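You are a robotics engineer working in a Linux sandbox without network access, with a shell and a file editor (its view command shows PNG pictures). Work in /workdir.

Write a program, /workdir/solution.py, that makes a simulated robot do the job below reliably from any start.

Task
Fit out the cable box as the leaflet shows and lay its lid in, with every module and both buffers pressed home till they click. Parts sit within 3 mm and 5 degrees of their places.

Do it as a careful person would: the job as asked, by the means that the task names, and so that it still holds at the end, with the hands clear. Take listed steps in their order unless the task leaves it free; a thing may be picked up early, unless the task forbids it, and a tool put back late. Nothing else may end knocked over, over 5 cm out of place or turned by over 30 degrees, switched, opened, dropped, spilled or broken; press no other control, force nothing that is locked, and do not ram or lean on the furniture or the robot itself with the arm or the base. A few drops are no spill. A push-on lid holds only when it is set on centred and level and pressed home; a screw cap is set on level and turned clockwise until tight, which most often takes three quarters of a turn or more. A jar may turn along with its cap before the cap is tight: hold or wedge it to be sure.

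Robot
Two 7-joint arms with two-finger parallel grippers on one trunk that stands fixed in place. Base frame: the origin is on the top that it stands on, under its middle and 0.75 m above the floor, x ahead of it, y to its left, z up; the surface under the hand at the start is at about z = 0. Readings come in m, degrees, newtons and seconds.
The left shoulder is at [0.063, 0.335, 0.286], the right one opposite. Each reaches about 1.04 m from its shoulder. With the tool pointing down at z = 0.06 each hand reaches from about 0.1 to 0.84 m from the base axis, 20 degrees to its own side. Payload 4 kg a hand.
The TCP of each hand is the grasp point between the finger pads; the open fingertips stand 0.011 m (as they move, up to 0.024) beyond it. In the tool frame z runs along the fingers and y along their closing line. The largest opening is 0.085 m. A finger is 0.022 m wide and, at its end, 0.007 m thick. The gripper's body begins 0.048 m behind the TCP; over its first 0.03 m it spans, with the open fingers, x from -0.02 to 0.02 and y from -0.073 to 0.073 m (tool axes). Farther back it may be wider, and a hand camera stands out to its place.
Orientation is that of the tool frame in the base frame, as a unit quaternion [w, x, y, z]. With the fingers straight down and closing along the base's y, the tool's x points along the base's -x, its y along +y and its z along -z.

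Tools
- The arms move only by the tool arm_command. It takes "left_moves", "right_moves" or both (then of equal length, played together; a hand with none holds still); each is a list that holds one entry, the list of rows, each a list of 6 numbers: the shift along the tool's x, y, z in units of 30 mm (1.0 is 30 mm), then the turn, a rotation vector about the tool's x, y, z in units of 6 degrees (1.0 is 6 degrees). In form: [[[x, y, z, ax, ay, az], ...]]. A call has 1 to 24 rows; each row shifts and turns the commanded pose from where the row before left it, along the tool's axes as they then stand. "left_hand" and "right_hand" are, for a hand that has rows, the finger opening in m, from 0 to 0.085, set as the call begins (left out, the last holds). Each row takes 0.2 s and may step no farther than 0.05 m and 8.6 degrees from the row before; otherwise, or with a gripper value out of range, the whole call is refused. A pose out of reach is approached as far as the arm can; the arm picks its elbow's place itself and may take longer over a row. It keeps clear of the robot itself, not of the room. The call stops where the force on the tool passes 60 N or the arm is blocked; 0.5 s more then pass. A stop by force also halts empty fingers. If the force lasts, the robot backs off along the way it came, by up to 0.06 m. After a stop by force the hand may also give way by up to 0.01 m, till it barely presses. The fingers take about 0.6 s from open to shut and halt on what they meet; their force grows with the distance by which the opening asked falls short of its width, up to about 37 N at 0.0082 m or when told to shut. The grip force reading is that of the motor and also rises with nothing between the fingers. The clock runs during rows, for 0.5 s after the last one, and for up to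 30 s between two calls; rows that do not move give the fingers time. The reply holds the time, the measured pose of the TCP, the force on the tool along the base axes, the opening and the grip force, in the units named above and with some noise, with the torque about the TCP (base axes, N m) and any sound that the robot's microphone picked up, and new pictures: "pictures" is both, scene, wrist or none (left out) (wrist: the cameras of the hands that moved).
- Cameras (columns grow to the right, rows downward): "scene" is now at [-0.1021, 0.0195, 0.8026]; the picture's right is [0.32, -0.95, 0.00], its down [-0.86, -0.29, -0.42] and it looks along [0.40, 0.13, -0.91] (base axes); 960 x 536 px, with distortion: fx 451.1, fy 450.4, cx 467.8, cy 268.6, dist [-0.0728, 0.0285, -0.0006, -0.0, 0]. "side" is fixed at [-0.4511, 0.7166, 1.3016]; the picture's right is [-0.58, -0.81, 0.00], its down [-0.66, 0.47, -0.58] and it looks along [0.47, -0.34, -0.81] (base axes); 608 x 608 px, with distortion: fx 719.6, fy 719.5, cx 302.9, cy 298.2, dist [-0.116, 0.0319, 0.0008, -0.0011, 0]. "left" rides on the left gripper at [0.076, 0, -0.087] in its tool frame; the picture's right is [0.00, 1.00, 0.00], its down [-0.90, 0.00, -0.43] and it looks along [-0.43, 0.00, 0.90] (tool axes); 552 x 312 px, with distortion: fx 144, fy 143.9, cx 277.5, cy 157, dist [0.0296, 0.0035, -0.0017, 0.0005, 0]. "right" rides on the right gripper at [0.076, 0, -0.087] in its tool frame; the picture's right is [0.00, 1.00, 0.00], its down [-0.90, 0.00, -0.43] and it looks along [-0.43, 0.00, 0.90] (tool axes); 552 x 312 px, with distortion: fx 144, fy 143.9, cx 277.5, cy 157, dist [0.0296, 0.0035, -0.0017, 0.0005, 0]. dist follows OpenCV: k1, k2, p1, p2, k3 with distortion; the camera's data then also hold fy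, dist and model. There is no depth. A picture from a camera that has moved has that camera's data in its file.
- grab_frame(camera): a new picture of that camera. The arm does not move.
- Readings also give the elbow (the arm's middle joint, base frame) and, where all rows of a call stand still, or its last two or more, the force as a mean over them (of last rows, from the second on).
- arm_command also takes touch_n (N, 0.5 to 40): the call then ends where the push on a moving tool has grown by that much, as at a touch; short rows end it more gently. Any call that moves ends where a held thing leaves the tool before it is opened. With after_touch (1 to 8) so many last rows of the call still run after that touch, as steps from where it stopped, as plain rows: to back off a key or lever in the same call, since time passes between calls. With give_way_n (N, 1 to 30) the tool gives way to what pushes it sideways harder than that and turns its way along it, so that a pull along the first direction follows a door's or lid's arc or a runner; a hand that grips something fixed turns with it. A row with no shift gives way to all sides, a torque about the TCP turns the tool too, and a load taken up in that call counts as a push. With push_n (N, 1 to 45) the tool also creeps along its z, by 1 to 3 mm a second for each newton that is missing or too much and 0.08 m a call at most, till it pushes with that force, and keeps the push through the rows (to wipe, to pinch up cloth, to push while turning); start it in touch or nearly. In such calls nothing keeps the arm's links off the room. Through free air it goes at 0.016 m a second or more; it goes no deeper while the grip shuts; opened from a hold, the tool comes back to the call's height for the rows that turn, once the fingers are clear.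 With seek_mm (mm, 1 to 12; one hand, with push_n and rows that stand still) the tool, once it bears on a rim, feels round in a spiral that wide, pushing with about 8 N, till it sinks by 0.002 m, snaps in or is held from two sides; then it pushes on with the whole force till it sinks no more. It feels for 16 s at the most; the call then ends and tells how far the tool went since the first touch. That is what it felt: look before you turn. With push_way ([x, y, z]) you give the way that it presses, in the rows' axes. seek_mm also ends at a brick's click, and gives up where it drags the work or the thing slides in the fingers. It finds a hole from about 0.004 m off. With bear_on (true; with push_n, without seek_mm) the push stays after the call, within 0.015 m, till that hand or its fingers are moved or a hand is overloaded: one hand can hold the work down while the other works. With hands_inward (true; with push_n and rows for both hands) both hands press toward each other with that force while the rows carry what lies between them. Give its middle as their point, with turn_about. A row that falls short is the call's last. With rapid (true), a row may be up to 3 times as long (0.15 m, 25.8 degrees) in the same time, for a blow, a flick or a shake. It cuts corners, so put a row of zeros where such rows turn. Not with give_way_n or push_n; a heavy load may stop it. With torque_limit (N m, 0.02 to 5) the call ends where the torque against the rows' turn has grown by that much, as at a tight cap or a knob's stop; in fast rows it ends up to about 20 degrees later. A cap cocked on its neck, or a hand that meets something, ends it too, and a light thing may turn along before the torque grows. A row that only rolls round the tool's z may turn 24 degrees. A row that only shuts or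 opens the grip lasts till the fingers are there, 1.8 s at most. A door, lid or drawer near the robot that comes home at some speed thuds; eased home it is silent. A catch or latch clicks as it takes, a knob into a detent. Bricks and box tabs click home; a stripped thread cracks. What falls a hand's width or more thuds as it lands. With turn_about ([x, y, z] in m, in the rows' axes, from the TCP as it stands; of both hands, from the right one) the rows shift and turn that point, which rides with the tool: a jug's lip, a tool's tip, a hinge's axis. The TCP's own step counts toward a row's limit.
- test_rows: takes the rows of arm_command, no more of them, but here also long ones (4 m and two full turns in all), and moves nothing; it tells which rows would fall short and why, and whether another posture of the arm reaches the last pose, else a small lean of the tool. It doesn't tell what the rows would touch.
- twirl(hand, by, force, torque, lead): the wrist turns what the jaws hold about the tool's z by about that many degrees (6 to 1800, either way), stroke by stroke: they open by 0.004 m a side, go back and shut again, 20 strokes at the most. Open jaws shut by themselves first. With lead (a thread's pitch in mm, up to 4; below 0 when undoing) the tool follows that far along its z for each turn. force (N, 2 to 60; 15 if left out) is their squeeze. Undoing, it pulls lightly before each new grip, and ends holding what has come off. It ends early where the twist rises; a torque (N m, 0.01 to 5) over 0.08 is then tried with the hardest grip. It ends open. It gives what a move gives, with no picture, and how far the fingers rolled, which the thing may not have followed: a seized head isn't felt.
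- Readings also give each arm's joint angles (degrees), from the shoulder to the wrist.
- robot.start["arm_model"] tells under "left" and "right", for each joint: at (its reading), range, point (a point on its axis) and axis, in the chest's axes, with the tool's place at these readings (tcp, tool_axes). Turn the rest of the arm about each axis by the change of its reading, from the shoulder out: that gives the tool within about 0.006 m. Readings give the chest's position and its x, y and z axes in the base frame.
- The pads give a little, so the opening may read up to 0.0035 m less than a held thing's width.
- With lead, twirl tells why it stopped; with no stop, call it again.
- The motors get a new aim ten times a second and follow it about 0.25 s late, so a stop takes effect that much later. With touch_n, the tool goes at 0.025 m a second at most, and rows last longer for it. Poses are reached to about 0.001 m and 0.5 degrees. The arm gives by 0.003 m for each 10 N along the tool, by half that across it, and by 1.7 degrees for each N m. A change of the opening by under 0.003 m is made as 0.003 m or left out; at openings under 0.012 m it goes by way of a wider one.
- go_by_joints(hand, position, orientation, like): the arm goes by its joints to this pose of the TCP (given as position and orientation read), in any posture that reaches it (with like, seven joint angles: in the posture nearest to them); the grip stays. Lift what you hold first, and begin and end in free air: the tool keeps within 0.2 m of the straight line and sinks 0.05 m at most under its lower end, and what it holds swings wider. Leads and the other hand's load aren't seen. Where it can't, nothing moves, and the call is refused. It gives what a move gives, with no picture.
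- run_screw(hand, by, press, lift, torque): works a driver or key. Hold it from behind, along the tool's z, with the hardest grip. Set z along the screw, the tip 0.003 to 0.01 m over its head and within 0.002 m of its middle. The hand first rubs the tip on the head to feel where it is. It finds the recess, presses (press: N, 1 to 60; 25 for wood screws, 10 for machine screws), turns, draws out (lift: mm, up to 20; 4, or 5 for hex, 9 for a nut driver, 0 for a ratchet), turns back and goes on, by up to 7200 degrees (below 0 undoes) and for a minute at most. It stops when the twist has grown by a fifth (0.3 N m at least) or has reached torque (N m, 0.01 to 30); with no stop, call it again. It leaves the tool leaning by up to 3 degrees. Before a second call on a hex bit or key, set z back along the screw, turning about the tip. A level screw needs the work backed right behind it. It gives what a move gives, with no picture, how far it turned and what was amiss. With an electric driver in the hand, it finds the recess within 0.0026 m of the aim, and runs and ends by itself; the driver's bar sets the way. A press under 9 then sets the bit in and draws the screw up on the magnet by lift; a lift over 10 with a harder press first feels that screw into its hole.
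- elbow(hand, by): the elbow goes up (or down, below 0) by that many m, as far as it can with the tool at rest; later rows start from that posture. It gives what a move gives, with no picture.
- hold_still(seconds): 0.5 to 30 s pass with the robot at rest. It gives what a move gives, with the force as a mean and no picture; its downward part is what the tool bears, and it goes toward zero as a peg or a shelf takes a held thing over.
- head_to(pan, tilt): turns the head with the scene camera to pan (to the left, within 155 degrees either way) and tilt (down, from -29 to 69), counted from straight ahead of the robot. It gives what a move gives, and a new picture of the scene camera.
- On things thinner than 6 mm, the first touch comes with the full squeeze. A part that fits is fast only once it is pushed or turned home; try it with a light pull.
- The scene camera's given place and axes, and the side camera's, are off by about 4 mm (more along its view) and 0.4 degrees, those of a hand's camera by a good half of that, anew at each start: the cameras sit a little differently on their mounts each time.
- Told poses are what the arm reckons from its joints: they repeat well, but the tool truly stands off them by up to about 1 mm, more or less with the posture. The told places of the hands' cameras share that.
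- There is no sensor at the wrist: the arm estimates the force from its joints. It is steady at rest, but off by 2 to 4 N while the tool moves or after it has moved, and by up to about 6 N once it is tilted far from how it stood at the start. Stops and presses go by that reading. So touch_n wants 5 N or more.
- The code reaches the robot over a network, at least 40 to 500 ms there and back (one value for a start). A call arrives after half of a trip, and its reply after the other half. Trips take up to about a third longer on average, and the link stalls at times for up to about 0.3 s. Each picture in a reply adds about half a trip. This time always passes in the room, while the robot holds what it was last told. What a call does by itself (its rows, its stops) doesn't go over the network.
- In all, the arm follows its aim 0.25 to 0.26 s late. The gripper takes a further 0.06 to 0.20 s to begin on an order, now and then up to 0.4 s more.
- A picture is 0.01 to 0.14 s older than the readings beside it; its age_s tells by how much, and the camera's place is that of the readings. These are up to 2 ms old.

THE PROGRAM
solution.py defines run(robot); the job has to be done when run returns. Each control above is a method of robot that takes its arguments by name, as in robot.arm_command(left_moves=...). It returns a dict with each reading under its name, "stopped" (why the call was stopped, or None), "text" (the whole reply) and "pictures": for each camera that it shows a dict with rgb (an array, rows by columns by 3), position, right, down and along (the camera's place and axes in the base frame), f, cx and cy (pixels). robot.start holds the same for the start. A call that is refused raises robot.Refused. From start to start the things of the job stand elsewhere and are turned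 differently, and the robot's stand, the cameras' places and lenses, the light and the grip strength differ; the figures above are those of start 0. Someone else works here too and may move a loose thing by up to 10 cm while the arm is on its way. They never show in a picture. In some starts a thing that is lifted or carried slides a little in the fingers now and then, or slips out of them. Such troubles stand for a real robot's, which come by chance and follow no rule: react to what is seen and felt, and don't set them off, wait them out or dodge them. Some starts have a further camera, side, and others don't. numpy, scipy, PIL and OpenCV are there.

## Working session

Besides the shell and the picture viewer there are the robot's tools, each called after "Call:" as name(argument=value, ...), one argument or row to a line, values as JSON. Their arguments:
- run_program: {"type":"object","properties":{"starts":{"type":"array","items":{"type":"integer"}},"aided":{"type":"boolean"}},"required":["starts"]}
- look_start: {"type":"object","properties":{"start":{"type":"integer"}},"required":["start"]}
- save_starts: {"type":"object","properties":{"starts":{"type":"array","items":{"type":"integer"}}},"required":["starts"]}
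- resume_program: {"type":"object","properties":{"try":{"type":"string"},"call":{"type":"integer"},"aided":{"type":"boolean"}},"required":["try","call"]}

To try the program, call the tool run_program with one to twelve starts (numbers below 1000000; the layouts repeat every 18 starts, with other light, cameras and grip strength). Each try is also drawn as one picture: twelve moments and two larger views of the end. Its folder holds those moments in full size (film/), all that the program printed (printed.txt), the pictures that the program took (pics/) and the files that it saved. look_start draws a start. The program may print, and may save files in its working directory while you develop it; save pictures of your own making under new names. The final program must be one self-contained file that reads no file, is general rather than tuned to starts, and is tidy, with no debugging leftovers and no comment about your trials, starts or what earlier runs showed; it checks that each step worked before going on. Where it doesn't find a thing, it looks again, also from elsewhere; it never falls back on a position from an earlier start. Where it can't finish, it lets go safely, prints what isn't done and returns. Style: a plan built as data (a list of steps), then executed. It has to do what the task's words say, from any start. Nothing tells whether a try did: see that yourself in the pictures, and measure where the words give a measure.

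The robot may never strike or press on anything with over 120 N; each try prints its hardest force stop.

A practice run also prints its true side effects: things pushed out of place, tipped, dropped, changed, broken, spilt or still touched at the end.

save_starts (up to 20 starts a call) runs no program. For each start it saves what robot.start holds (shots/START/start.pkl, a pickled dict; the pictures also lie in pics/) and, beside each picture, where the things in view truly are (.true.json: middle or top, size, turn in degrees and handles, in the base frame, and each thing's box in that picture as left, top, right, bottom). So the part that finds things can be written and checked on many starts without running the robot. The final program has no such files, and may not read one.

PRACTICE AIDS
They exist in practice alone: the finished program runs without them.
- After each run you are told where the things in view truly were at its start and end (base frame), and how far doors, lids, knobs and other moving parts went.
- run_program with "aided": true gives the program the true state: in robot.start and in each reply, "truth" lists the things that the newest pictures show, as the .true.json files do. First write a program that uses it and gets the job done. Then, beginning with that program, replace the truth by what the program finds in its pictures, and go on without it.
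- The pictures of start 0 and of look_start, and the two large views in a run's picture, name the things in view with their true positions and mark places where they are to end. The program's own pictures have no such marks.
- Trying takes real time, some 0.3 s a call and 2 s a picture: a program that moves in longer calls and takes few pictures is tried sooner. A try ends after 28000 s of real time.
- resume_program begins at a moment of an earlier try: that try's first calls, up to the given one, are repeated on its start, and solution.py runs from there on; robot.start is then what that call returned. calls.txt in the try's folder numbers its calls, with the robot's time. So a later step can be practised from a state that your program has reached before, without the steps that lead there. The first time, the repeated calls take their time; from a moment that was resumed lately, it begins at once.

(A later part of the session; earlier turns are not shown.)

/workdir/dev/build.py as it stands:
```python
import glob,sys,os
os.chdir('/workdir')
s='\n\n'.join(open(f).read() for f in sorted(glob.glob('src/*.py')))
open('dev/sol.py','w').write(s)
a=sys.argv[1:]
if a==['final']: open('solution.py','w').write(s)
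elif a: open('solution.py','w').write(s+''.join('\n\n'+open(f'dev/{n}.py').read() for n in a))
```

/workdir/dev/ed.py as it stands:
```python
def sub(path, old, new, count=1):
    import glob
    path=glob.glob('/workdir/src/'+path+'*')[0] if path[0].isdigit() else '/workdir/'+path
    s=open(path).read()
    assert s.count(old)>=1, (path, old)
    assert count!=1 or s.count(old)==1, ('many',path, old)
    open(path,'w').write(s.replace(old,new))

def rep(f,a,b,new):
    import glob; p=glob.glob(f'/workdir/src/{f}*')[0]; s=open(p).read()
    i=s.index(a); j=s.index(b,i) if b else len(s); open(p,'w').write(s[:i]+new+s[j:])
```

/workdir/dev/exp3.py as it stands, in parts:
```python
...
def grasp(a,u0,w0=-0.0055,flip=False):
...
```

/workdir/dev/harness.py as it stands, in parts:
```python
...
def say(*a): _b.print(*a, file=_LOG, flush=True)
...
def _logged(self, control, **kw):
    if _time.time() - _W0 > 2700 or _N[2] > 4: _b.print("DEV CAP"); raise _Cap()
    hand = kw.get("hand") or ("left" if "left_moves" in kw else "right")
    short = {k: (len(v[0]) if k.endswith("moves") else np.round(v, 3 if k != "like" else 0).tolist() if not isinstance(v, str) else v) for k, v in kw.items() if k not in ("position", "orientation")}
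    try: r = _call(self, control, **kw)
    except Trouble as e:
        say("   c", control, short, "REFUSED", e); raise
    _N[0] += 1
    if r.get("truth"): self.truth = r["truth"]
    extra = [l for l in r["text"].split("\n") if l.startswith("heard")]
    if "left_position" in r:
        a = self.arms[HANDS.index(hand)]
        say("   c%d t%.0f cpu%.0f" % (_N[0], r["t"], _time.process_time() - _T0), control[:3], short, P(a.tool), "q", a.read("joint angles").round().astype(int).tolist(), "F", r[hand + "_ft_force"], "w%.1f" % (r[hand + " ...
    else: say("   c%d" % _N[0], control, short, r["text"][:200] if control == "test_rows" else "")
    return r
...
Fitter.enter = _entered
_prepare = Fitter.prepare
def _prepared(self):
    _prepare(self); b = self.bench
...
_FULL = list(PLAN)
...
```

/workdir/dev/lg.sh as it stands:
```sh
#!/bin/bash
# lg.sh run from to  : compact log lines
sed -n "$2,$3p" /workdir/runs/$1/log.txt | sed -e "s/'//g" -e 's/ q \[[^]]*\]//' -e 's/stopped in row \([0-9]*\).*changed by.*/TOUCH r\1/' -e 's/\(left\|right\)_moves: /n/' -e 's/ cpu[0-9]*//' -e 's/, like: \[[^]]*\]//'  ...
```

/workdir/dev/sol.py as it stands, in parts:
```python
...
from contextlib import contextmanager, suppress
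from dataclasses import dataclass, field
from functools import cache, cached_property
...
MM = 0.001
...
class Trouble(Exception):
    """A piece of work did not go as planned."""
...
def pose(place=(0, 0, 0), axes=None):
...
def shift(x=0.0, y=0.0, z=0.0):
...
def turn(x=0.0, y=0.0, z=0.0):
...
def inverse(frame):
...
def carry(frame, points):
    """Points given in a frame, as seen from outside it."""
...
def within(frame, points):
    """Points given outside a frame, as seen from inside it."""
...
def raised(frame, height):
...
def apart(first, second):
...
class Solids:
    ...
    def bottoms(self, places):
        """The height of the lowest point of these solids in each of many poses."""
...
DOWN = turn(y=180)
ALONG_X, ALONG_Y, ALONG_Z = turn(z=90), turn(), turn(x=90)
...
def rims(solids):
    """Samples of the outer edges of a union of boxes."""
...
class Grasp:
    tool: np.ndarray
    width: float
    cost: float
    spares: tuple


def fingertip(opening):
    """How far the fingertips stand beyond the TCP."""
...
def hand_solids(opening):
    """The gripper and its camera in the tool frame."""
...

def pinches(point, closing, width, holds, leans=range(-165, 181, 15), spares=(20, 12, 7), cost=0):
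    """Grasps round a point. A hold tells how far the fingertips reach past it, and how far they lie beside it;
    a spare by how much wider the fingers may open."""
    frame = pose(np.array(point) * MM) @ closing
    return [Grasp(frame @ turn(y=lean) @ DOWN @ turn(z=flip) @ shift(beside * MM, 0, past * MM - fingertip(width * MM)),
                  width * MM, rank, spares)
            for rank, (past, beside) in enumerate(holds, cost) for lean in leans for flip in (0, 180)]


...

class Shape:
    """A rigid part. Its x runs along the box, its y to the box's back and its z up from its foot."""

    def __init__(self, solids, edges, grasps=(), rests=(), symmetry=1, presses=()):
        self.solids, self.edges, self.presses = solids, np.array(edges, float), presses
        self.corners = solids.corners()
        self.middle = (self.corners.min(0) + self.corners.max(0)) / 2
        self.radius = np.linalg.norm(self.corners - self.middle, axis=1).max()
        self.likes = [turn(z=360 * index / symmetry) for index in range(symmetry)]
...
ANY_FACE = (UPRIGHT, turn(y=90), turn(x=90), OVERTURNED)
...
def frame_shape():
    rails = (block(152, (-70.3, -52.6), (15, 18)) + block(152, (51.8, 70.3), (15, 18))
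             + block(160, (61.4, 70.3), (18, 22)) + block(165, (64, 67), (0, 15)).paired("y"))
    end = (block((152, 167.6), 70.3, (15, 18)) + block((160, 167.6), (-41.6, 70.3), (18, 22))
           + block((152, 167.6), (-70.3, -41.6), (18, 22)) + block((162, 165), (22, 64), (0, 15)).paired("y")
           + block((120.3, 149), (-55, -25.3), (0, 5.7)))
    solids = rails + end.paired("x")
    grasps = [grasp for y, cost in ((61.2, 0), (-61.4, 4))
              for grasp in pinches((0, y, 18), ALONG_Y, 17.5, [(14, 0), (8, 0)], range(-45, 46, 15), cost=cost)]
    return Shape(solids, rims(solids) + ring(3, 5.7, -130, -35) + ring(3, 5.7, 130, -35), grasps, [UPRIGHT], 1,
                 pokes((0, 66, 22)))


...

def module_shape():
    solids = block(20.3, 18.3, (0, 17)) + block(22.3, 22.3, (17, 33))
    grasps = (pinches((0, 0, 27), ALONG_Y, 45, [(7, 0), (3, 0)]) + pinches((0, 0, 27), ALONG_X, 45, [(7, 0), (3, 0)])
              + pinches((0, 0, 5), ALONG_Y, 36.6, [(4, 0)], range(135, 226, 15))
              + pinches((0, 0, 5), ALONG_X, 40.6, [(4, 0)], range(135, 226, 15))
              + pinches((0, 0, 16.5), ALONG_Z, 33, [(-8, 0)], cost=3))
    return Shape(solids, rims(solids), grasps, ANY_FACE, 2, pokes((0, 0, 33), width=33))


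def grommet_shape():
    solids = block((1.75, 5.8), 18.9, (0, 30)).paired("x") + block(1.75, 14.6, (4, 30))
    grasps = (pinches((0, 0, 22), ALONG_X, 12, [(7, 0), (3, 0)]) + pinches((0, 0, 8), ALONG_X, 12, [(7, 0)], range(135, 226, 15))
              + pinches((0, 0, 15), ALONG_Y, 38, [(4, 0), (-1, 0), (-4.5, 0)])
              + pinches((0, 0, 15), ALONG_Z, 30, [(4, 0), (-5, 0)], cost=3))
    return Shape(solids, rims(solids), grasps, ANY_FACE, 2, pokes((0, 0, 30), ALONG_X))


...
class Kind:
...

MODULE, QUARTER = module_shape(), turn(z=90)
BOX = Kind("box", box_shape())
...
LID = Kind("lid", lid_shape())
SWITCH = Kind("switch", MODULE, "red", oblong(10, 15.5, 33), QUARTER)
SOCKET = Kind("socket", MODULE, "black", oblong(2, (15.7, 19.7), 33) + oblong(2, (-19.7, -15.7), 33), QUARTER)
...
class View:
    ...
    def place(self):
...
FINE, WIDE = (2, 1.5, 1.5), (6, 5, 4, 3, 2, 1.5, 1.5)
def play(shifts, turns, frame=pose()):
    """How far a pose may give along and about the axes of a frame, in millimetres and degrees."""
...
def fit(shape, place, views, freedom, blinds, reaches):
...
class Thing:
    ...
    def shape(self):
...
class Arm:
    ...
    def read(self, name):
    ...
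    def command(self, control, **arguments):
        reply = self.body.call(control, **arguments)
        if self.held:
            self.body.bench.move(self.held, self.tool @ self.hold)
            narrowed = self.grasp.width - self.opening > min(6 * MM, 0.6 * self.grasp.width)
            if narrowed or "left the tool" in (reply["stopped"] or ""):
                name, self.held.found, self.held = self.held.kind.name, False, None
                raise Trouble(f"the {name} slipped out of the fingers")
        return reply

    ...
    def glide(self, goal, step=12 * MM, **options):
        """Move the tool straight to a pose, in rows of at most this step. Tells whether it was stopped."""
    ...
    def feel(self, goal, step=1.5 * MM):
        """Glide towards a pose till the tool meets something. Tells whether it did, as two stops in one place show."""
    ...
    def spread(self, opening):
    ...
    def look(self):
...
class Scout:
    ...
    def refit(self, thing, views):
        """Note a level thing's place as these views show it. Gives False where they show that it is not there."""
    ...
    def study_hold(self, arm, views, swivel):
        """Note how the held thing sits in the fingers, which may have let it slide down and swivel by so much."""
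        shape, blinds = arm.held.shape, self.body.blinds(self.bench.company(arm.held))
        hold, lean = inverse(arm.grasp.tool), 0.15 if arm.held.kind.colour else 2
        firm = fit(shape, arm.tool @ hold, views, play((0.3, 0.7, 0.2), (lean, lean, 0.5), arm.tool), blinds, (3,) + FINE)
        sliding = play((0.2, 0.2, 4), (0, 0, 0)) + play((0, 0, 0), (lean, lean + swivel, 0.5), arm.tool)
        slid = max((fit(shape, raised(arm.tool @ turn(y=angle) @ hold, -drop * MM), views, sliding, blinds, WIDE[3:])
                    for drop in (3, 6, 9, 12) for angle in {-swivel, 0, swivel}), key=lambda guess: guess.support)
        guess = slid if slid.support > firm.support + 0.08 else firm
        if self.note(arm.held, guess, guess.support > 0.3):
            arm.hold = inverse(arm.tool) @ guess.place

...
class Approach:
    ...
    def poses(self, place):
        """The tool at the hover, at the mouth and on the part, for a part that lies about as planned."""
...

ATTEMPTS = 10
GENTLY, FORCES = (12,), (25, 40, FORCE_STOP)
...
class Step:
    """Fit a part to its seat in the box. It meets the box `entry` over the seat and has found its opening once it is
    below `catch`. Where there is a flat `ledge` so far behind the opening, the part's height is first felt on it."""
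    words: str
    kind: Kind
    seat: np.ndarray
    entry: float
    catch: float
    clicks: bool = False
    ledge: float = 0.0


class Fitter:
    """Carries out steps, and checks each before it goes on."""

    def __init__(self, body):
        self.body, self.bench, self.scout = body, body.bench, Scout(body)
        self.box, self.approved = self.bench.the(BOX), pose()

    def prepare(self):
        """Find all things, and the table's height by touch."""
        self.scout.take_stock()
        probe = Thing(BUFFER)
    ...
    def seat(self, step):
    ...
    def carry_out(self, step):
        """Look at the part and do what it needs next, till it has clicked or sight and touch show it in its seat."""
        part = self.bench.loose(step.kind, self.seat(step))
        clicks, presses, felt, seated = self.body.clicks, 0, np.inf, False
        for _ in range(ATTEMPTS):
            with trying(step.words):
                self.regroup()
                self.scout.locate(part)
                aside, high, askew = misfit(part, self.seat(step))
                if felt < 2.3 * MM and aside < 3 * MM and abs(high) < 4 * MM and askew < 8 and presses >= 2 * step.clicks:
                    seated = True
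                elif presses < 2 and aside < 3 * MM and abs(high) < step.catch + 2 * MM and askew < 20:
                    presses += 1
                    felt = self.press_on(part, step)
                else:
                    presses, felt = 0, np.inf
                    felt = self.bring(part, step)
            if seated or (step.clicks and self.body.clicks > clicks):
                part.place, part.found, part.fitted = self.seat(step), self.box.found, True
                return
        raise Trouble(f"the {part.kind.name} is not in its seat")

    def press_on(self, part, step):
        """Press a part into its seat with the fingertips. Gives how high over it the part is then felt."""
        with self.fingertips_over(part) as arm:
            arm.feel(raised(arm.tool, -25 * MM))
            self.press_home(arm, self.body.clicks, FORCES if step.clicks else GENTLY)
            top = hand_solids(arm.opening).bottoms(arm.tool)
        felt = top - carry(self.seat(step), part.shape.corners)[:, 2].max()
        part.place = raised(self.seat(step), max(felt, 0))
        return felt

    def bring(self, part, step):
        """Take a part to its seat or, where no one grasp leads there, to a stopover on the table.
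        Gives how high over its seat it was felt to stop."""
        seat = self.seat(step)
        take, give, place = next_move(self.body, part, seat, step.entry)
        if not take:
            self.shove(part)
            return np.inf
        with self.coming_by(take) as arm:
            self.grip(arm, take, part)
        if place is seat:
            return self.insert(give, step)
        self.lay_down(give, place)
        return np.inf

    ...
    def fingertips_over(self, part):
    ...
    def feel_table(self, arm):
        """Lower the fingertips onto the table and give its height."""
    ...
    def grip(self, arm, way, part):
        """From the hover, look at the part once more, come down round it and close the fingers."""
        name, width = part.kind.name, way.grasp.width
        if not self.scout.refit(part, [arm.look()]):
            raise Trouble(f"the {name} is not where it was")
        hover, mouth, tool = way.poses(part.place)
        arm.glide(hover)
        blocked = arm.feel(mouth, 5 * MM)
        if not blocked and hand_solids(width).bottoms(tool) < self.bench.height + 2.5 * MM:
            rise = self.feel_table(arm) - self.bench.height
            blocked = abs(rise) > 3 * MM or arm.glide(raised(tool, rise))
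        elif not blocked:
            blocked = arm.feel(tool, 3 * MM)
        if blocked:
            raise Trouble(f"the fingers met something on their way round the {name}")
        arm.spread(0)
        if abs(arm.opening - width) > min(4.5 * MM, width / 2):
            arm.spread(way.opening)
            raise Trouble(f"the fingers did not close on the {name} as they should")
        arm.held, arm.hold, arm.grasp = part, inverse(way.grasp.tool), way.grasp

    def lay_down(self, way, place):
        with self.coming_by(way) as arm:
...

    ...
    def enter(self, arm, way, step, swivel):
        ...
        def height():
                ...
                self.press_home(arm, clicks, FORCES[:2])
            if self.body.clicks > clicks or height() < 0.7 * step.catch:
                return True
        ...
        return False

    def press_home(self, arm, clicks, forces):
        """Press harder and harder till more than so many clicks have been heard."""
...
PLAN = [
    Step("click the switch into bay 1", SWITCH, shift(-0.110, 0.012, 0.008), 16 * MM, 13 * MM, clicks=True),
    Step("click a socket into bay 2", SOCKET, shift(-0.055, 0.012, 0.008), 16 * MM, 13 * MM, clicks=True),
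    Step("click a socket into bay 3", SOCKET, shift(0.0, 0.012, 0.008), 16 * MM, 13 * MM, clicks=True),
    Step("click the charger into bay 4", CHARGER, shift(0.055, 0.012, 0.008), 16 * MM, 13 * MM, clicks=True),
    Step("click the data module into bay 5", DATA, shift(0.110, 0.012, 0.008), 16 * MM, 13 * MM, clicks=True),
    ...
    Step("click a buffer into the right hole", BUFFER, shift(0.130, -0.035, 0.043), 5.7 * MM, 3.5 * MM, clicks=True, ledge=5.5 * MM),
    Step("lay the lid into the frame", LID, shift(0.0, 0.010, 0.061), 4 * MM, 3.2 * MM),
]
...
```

```bash
cd /workdir/dev && python - <<'E'
from ed import sub, rep
sub('10','from dataclasses import dataclass, field','from dataclasses import dataclass, field, replace')
sub('25','''    spares: tuple

''','''    spares: tuple
    shut: float = 0.0

''')
rep('25','def pinches(','class Shape:','''def pinches(point, closing, width, holds, leans=range(-165, 181, 15), spares=(20, 12, 7), cost=0, shut=0):
    """Grasps round a point. A hold tells how far the fingertips reach past it, and how far they lie beside it;
    a spare by how much wider the fingers may open, and shut to what opening they are driven."""
    frame = pose(np.array(point) * MM) @ closing
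    return [Grasp(frame @ turn(y=lean) @ DOWN @ turn(z=flip) @ shift(beside * MM, 0, past * MM - fingertip(width * MM)),
                  width * MM, rank, spares, shut * MM)
            for rank, (past, beside) in enumerate(holds, cost) for lean in leans for flip in (0, 180)]


def pokes(point, closing=ALONG_Y, width=0):
    """Poses of the fingertips just over a point on a part's top, from which to press on it."""
    return pinches(point, closing, width, [(-8, 0)], range(-30, 31, 15), (0,))


''')
sub('25','pokes((0, 66, 22))','pokes((0, 71, 22))')
sub('25','def module_shape():\n','def module_shape(span):\n    """A module, which is pressed with the fingers so far apart."""\n')
sub('25','''    return Shape(solids, rims(solids), grasps, ANY_FACE, 2, pokes((0, 0, 33), width=33))''',
'''    presses = pokes((0, 0, 33), ALONG_X, span) + pokes((0, 0, 33)) * (not span)
    return Shape(solids, rims(solids), grasps, ANY_FACE, 2, presses)''')
sub('25','[(4, 0), (-1, 0), (-4.5, 0)])','[(4, 0), (-1, 0), (-4.5, 0)], shut=35)')
sub('25','[(4, 0), (-5, 0)], cost=3))','[(4, 0), (-5, 0)], cost=3, shut=27))')
sub('25','MODULE, QUARTER = module_shape(), turn(z=90)','MODULE, QUARTER = module_shape(0), turn(z=90)')
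sub('25','Kind("switch", MODULE,','Kind("switch", module_shape(22),')
sub('55','min(6 * MM, 0.6 * self.grasp.width)','min(6 * MM, 0.6 * (self.grasp.width - self.grasp.shut))')
sub('64','''        hold, lean = inverse(arm.grasp.tool), 0.15 if arm.held.kind.colour else 2
        firm = fit(shape, arm.tool @ hold, views, play((0.3, 0.7, 0.2), (lean, lean, 0.5), arm.tool), blinds, (3,) + FINE)
''','''        hold, lean, along = inverse(arm.grasp.tool), 0.15 if arm.held.kind.colour else 2, 2 if arm.held.kind is LID else 0.3
        firm = fit(shape, arm.tool @ hold, views, play((along, 0.7, 0.2), (lean, lean, 0.5), arm.tool), blinds, WIDE[3:])
''')
sub('75','ATTEMPTS = 10','ATTEMPTS = 16')
rep('75','    """Fit a part to its seat in the box.','\n\nclass Fitter','''    """Fit a part to its seat in the box. It meets the box `entry` over the seat and has found its opening once it is
    below `catch`. Where there is a flat `ledge` so far behind the opening, the part's height is first felt on it.
    A part that is to lie `flush` is afterwards felt against the frame."""
    words: str
    kind: Kind
    seat: np.ndarray
    entry: float
    catch: float
    clicks: bool = False
    ledge: float = 0.0
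    flush: bool = False
''')
sub('80','4 * MM, 3.2 * MM),','4 * MM, 3.2 * MM, flush=True),')
rep('75','                if felt < 2.3 * MM and','                    presses += 1','''                down = felt < (1.1 if step.flush else 2.3) * MM and presses >= 2 * step.clicks + step.flush
                if down and aside < 5 * MM and abs(high) < 4 * MM and askew < 8:
                    seated = True
                elif presses < 2 and aside < (3 + 2 * step.flush) * MM and abs(high) < step.catch + 2 * MM and askew < 20:
''')
rep('75','    def press_on(','    def bring(','''    def press_on(self, part, step):
        """Press a part into its seat with the fingertips. Gives how high over it the part is then felt."""
        host = self.bench.host
        datum = self.press_top(host, host.place, GENTLY) if step.flush else 0
        felt = self.press_top(part, self.seat(step), FORCES if step.clicks else GENTLY) - datum
        part.place = raised(self.seat(step), max(felt, 0))
        return felt

    def press_top(self, thing, place, forces):
        """Press on a thing's top. Gives how much higher that is than with the thing in a place."""
        with self.fingertips_over(thing) as arm:
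            arm.feel(raised(arm.tool, -25 * MM))
            self.press_home(arm, self.body.clicks, forces)
            return hand_solids(arm.opening).bottoms(arm.tool) - carry(place, thing.shape.corners)[:, 2].max()

''')
rep('75','        name, width = part.kind.name','    def lay_down(','''        name, grasp = part.kind.name, way.grasp
        if not self.scout.refit(part, [arm.look()]):
            raise Trouble(f"the {name} is not where it was")
        hover, mouth, tool = way.poses(part.place)
        arm.glide(hover)
        blocked = arm.feel(mouth, 5 * MM)
        if not blocked and hand_solids(grasp.width).bottoms(tool) < self.bench.height + 2.5 * MM:
            rise = self.feel_table(arm) - self.bench.height
            tool = raised(tool, rise)
            blocked = abs(rise) > 3 * MM or arm.glide(tool)
        elif not blocked:
            blocked = arm.feel(tool, 3 * MM)
        if blocked:
            raise Trouble(f"the fingers met something on their way round the {name}")
        arm.spread(grasp.shut)
        if abs(arm.opening - grasp.width) > min(4.5 * MM, (grasp.width - grasp.shut) / 2):
            arm.spread(way.opening)
            raise Trouble(f"the fingers did not close on the {name} as they should")
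        arm.grasp = replace(grasp, tool=grasp.tool @ pose(within(tool, arm.tool[:3, 3]) * (1, 0, 1)))
        arm.held, arm.hold = part, inverse(arm.grasp.tool)

''')
sub('75','height() < 0.7 * step.catch:','height() < (0.7 if leeway or step.clicks else 0.4) * step.catch:')
s=open('harness.py').read()
s=s.replace("_N[2] > 4","_N[2] > 7").replace("_prepare = Fitter.prepare\n","""_ptop = Fitter.press_top
def _topped(self, thing, place, forces):
    r = _ptop(self, thing, place, forces); say(" top", thing.kind.name, "%.1f" % (r * 1e3)); return r
Fitter.press_top = _topped
_prepare = Fitter.prepare
""")
open('harness.py','w').write(s)
E
cat resume.py; echo "025_start58 6" > resume.txt; sed -n '404,409p' ../runs/025_start58/calls.txt | cut -c1-150; cd ..; python dev/build.py harness resume
```

```text
def _resumed(self):
    b = self.bench; run_, k = open('/workdir/dev/resume.txt').read().split()
    things, mounts, b.height, b.leaflet, _N[0] = _pickle.load(open(f'/workdir/runs/{run_}/state{k}.pkl', 'rb'))
    b.mounts.update(mounts)
    for t, (p, f, g) in zip(b.things, things): t.place, t.found, t.fitted = p, f, g
    _FULL[:] = PLAN; del PLAN[:int(k)]
Fitter.prepare = _resumed
Fitter.make_room = lambda self, steps: None
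404 1004.7 s go_by_joints
405 1005.4 s arm_command
406 1011.0 s go_by_joints
407 1011.8 s arm_command
408 1041.6 s arm_command
409 1044.9 s go_by_joints
```

Call:
resume_program(
  try="025_start58",
  call=407,
)

```text
start 58: the program crashed; ended at 1012 s after 0 calls; force stops 1, the hardest at 60 N; side effects: none; picture: runs/026_start58/film.png
truly, at the start (base frame, m): cable box middle [0.214, -0.392, 0.02], turned -134.0 degrees; cord grommet middle [-0.123, 0.013, 0.006], turned 178.0 degrees; cord grommet middle [-0.249, -0.048, 0.006], turned 90.0 degrees; flap frame middle [0.222, 0.044, 0.002], turned -49.0 degrees; flap lid middle [0.488, -0.227, 0.0], turned -50.0 degrees; switch module middle [0.421, -0.387, 0.008], turned 90.0 degrees; socket module middle [0.571, -0.589, 0.008], turned -47.0 degrees; socket module middle [0.432, -0.526, 0.008], turned -153.0 degrees; charger module middle [0.138, -0.192, 0.008], turned 28.0 degrees; data module middle [0.498, -0.464, 0.008], turned -40.0 degrees; lid buffer middle [-0.074, -0.051, -0.002], turned 80.0 degrees; cable box leaflet middle [0.493, 0.044, 0.124], turned -49.0 degrees
truly, at the end (base frame, m): cable box middle [0.217, -0.397, 0.02], turned -135.0 degrees; cord grommet middle [0.328, -0.285, 0.034], turned 45.0 degrees; cord grommet middle [-0.257, 0.025, -0.003], turned 165.0 degrees; flap frame middle [0.222, 0.044, 0.002], turned -49.0 degrees; flap lid middle [0.488, -0.227, 0.0], turned -50.0 degrees; switch module middle [0.302, -0.327, 0.017], turned -134.0 degrees; socket module middle [0.226, -0.406, 0.017], turned -134.0 degrees; socket module middle [0.264, -0.367, 0.016], turned -134.0 degrees; charger module middle [0.187, -0.445, 0.017],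 turned 45.0 degrees; data module middle [0.148, -0.485, 0.017], turned -135.0 degrees; lid buffer middle [-0.074, -0.051, -0.002], turned 80.0 degrees; buffer holder middle [0.101, 0.021, -0.003], turned -50.0 degrees
Traceback (most recent call last):
  File "solution.py", line 2320, in run
    try: _run(robot)
         ~~~~^^^^^^^
  File "solution.py", line 2211, in run
    fitter.carry_out(steps[0])
    ~~~~~~~~~~~~~~~~^^^^^^^^^^
  File "solution.py", line 2312, in _carried
    _carry(self, step)
    ~~~~~~^^^^^^^^^^^^
  File "solution.py", line 1972, in carry_out
    part = self.bench.loose(step.kind, self.seat(step))
  File "solution.py", line 962, in loose
    return min((thing for thing in self.things if thing.kind is kind and not thing.fitted),
ValueError: min() iterable argument is empty
```

```bash
cd /workdir/dev && python - <<'E'
s=open('resume.py').read()
s=s.replace("    _FULL[:] = PLAN; del PLAN[:int(k)]\n","del PLAN[:int(open('/workdir/dev/resume.txt').read().split()[1])]\n")
open('resume.py','w').write(s)
E
cd ..; python dev/build.py harness resume
```

```text
(no output)
```

Call:
resume_program(
  try="025_start58",
  call=407,
)

```text
start 58: the program ran to its end; ended at 1743 s after 244 calls; force stops 0; side effects: cbox grommet1 on the floor; picture: runs/027_start58/film.png
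truly, at the start (base frame, m): cable box middle [0.214, -0.392, 0.02], turned -134.0 degrees; cord grommet middle [-0.123, 0.013, 0.006], turned 178.0 degrees; cord grommet middle [-0.249, -0.048, 0.006], turned 90.0 degrees; flap frame middle [0.222, 0.044, 0.002], turned -49.0 degrees; flap lid middle [0.488, -0.227, 0.0], turned -50.0 degrees; switch module middle [0.421, -0.387, 0.008], turned 90.0 degrees; socket module middle [0.571, -0.589, 0.008], turned -47.0 degrees; socket module middle [0.432, -0.526, 0.008], turned -153.0 degrees; charger module middle [0.138, -0.192, 0.008], turned 28.0 degrees; data module middle [0.498, -0.464, 0.008], turned -40.0 degrees; lid buffer middle [-0.074, -0.051, -0.002], turned 80.0 degrees; cable box leaflet middle [0.493, 0.044, 0.124], turned -49.0 degrees
truly, at the end (base frame, m): cable box middle [0.217, -0.397, 0.02], turned -135.0 degrees; cord grommet middle [0.328, -0.285, 0.034], turned 45.0 degrees; cord grommet middle [-0.66, -0.133, -0.753], turned -59.0 degrees; flap frame middle [0.222, 0.044, 0.002], turned -49.0 degrees; flap lid middle [0.488, -0.227, 0.0], turned -50.0 degrees; switch module middle [0.302, -0.327, 0.017], turned -134.0 degrees; socket module middle [0.226, -0.406, 0.017], turned -134.0 degrees; socket module middle [0.264, -0.367, 0.016], turned -134.0 degrees; charger module middle [0.187, -0.445, 0.017], turned 45.0 degrees; data module middle [0.148, -0.485, 0.017], turned -135.0 degrees; lid buffer middle [-0.074, -0.051, -0.002], turned 80.0 degrees; lid buffer middle [0.065, -0.048, -0.002], turned 153.0 degrees; buffer holder middle [0.101, 0.021, -0.003], turned -50.0 degrees; cable box leaflet middle [0.493, 0.044, 0.124], turned -49.0 degrees
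While trying to slide a grommet into the right notch: the grommet slipped out of the fingers.
While trying to slide a grommet into the right notch: the grommet is not where it was.
While trying to slide a grommet into the right notch: the grommet is not where it was.
While trying to slide a grommet into the right notch: no hand can get at the grommet.
While trying to slide a grommet into the right notch: no hand can get at the grommet.
While trying to slide a grommet into the right notch: no hand can get at the grommet.
While trying to slide a grommet into the right notch: no hand can get at the grommet.
While trying to slide a grommet into the right notch: no hand can get at the grommet.
DEV CAP
```

```bash
cd /workdir && n=$(grep -n "^ move" runs/027_start58/log.txt | head -1 | cut -d: -f1); dev/lg.sh 027_start58 $n $((n+30)) 200; grep -E "note grommet|^ move|PRINT" runs/027_start58/log.txt | cut -c1-150 | head -40; grep -n "pictures\|view" runs/027_start58/log.txt | sed -n 1,2p >/dev/null; ls runs/027_start58/film
```

```text
move grommet left via (-263.1 20.7 -2.9 -135.0 90.0) take 0.4 (-257.1 25.5 15.7 -196.9 0.0) op58 give 0.1 (-273.7 10.1 15.7 45.0 0.0) op58 27.7s
c335 t1112 arm {n1, left_hand: 0.058} (-250.5 15.5 60.1 -60.2 20.1) F [-0.2, -0.2, 0.7] w58.0
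c336 t1122 go_ {hand: left} (-257.3 25.7 82.1 -197.1 0.2) F [0.5, 0.5, -0.1] w58.0
c338 t1123 arm {n1, pictures: wrist} (-257.2 25.7 82.0 -197.1 0.2) F [0.5, 0.4, -0.2] w58.0 v11
note grommet (-272.1 29.5 -2.9 -16.9 90.0) sup 0.87 shown 43 score 0.00 ok
c339 t1124 arm {n1} (-258.3 24.7 81.0 -196.6 0.2) F [-0.4, 0.6, 2.0] w58.0
c340 t1127 arm {n12, touch_n: 6} (-257.9 26.2 22.5 -197.0 0.4) F [0.1, 1.1, 0.5] w58.0
c341 t1130 arm {n16, touch_n: 6} (-257.6 26.1 10.8 -197.0 0.3) F [0.1, 1.7, 1.1] w58.0  TOUCH r12
c342 t1131 arm {n9, touch_n: 6} (-257.7 25.8 10.8 -197.0 0.3) F [0.4, 3.4, 1.6] w58.0  TOUCH r4
c343 t1132 arm {n1} (-257.5 25.7 15.3 -197.0 0.3) F [0.2, 0.6, -1.0] w58.0
c344 t1133 arm {n1, left_hand: 0.035} (-258.2 25.2 16.4 -197.0 0.3) F [-1.0, 0.5, 1.9] w38.0
c345 t1134 arm {n1} (-257.6 25.9 20.1 -197.0 0.3) F [0.1, 0.7, -0.3] w38.0
c346 t1136 arm {n6} (-257.4 25.6 83.0 -196.4 0.3) F [0.1, 0.6, -1.4] w37.6
c347 t1137 go_ {hand: left} (-213.2 27.2 94.6 -203.8 4.3) F [-0.4, 0.4, 0.1] w37.6
c348 t1143 go_ {hand: left} (-273.6 10.3 81.3 45.2 0.4) F [0.3, 1.1, -0.4] w37.6
c350 t1146 arm {n12, touch_n: 6} (-274.2 10.3 21.1 44.7 0.5) F [1.1, 1.5, 0.6] w37.6
c351 t1148 arm {n8, touch_n: 6} (-274.1 10.0 16.2 45.3 0.3) F [1.8, 1.2, 1.1] w38.0  TOUCH r8
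c352 t1150 arm {n5, touch_n: 6} (-274.2 9.9 16.1 45.2 0.1) F [0.3, 1.1, 2.1] w38.0  TOUCH r4
c353 t1151 arm {n1, left_hand: 0.058} (-274.2 9.9 16.1 45.2 0.1) F [-0.1, 0.9, 1.2] w58.0
c354 t1152 arm {n1} (-273.9 10.0 22.2 45.2 0.0) F [0.3, 1.0, 0.6] w58.0
c355 t1153 arm {n5} (-273.5 9.7 81.0 44.7 0.0) F [0.7, 1.4, -0.1] w58.0
c356 t1155 go_ {hand: left} (-257.7 38.4 52.5 59.9 0.1) F [-0.4, 0.6, 0.5] w58.0
c357 t1156 arm {n1, pictures: wrist} (-257.6 38.3 52.4 59.7 0.1) F [-0.6, 0.4, 0.5] w58.0 v12
c358 t1157 go_ {hand: left} (-281.1 104.0 26.9 30.0 0.2) F [0.0, 0.9, 0.8] w57.6
c359 t1158 arm {n1, pictures: wrist} (-281.3 103.7 27.2 30.1 0.2) F [0.0, 0.8, 0.7] w58.0 v13
note grommet (-264.0 20.4 -2.9 -135.1 90.0) sup 0.80 shown 100 score 0.63 ok

 note grommet (-247.1 -30.7 -8.7 | yaw -267.9 tilt 0.0) sup 0.15 shown 107 score 0.07 REJECTED
 note grommet (-271.1 29.6 -2.9 | yaw -17.1 tilt 90.0) sup 0.89 shown 158 score 0.74 ok
 note grommet (-271.5 29.9 -2.9 | yaw -16.9 tilt 90.0) sup 0.78 shown 91 score 0.66 ok
 move grommet left via (-263.1 20.7 -2.9 | yaw -135.0 tilt 90.0) take 0.4 (-257.1 25.5 15.7 | yaw -196.9 tilt 0.0) op58 give 0.1 (-273.7 10.1 15.7 | y
 note grommet (-272.1 29.5 -2.9 | yaw -16.9 tilt 90.0) sup 0.87 shown 43 score 0.00 ok
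 note grommet (-264.0 20.4 -2.9 | yaw -135.1 tilt 90.0) sup 0.80 shown 100 score 0.63 ok
 move grommet left via (294.6 -183.4 -8.7 | yaw 90.0 tilt 0.0) take 1.2 (-283.0 1.5 17.5 | yaw 44.9 tilt 30.0) op58 give 2.8 (294.6 -163.0 18.1 | yaw 
 note grommet (-264.0 20.8 -2.9 | yaw -135.3 tilt 90.0) sup 0.69 shown 45 score 0.00 ok
PRINT While trying to slide a grommet into the right notch: the grommet slipped out of the fingers.
 note grommet (208.7 -313.7 -8.7 | yaw -223.6 tilt 0.0) sup 0.19 shown 98 score 0.22 REJECTED
 note grommet (241.3 -280.4 -2.9 | yaw -224.8 tilt 90.0) sup 0.46 shown 104 score 0.28 REJECTED
 note grommet (-83.9 -357.5 -8.7 | yaw -139.5 tilt 0.0) sup 0.24 shown 98 score 0.09 REJECTED
 note grommet (182.5 -304.3 -8.7 | yaw -224.7 tilt 0.0) sup 0.22 shown 84 score 0.14 REJECTED
 note grommet (132.6 197.2 21.3 | yaw -229.4 tilt 0.0) sup 0.25 shown 142 score 0.17 REJECTED
 note grommet (175.0 -316.7 21.3 | yaw -224.4 tilt 0.0) sup 0.30 shown 53 score 0.25 REJECTED
 note grommet (240.6 -48.4 -2.9 | yaw -139.9 tilt 90.0) sup 0.56 shown 26 score 0.50 ok
 note grommet (229.6 -39.6 -2.9 | yaw -133.8 tilt 90.0) sup 0.44 shown 62 score 0.44 ok
 move grommet right via (-273.7 25.1 10.2 | yaw 0.0 tilt 90.0) take 3.4 (233.6 -64.3 17.2 | yaw -223.8 tilt 45.0) op50 give 3.8 (-293.8 10.1 30.3 | ya
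 note grommet (234.9 -42.5 -2.9 | yaw -137.6 tilt 90.0) sup 0.34 shown 20 score 0.00 REJECTED
PRINT While trying to slide a grommet into the right notch: the grommet is not where it was.
 note grommet (215.4 -66.0 -2.9 | yaw -140.9 tilt 90.0) sup 0.49 shown 63 score 0.53 ok
 move grommet right via (-258.7 10.1 10.2 | yaw -90.0 tilt 90.0) take 3.5 (239.6 -72.1 17.2 | yaw -50.9 tilt 45.0) op50 give 3.6 (-273.7 -10.0 30.3 | 
 note grommet (216.1 -65.5 -2.9 | yaw -140.8 tilt 90.0) sup 0.35 shown 34 score 0.00 REJECTED
PRINT While trying to slide a grommet into the right notch: the grommet is not where it was.
 note grommet (229.3 -42.8 21.3 | yaw 40.1 tilt 0.0) sup 0.50 shown 69 score 0.33 REJECTED
 note grommet (308.2 -290.5 -2.9 | yaw -131.7 tilt 90.0) sup 0.38 shown 38 score 0.34 REJECTED
 note grommet (225.8 -31.6 5.5 | yaw -141.6 tilt 38.9) sup 0.38 shown 61 score 0.47 ok
 note grommet (218.7 -25.9 5.5 | yaw -140.5 tilt 38.9) sup 0.36 shown 142 score 0.41 ok
 move grommet NONE 0.3s
PRINT While trying to slide a grommet into the right notch: no hand can get at the grommet.
 note grommet (218.0 -25.5 5.5 | yaw -142.0 tilt 38.9) sup 0.37 shown 151 score 0.42 ok
 move grommet NONE 0.3s
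PRINT While trying to slide a grommet into the right notch: no hand can get at the grommet.
 note grommet (216.5 -23.6 5.5 | yaw -141.7 tilt 38.9) sup 0.37 shown 147 score 0.42 ok
 move grommet NONE 0.3s
PRINT While trying to slide a grommet into the right notch: no hand can get at the grommet.
 note grommet (216.4 -23.4 5.5 | yaw -141.3 tilt 38.9) sup 0.34 shown 152 score 0.40 ok
 move grommet NONE 0.3s
PRINT While trying to slide a grommet into the right notch: no hand can get at the grommet.
 note grommet (209.5 -15.2 5.5 | yaw -141.9 tilt 38.9) sup 0.36 shown 142 score 0.41 ok
00_1011s.png
01_1066s.png
02_1122s.png
03_1181s.png
04_1245s.png
05_1313s.png
06_1383s.png
07_1458s.png
08_1535s.png
09_1616s.png
10_1702s.png
11_1743s.png
```

```bash
cd /workdir && wc -l src/* && ls -d runs/* 2>/dev/null | tail -5; ls
```

```text
   100 src/10_geometry.py
   107 src/20_solids.py
   221 src/25_shapes.py
   122 src/30_view.py
   129 src/35_fit.py
    62 src/40_chain.py
   109 src/45_planner.py
    50 src/50_leaflet.py
    98 src/52_bench.py
   206 src/55_arm.py
    84 src/60_survey.py
   259 src/62_search.py
   136 src/64_scout.py
   180 src/70_grasps.py
   291 src/75_work.py
    36 src/80_plan.py
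  2190 total
runs/025_start57
runs/025_start58
runs/025_start63
runs/026_start58
runs/027_start58
dev
pics
runs
shots
solution.py
src
start0
```

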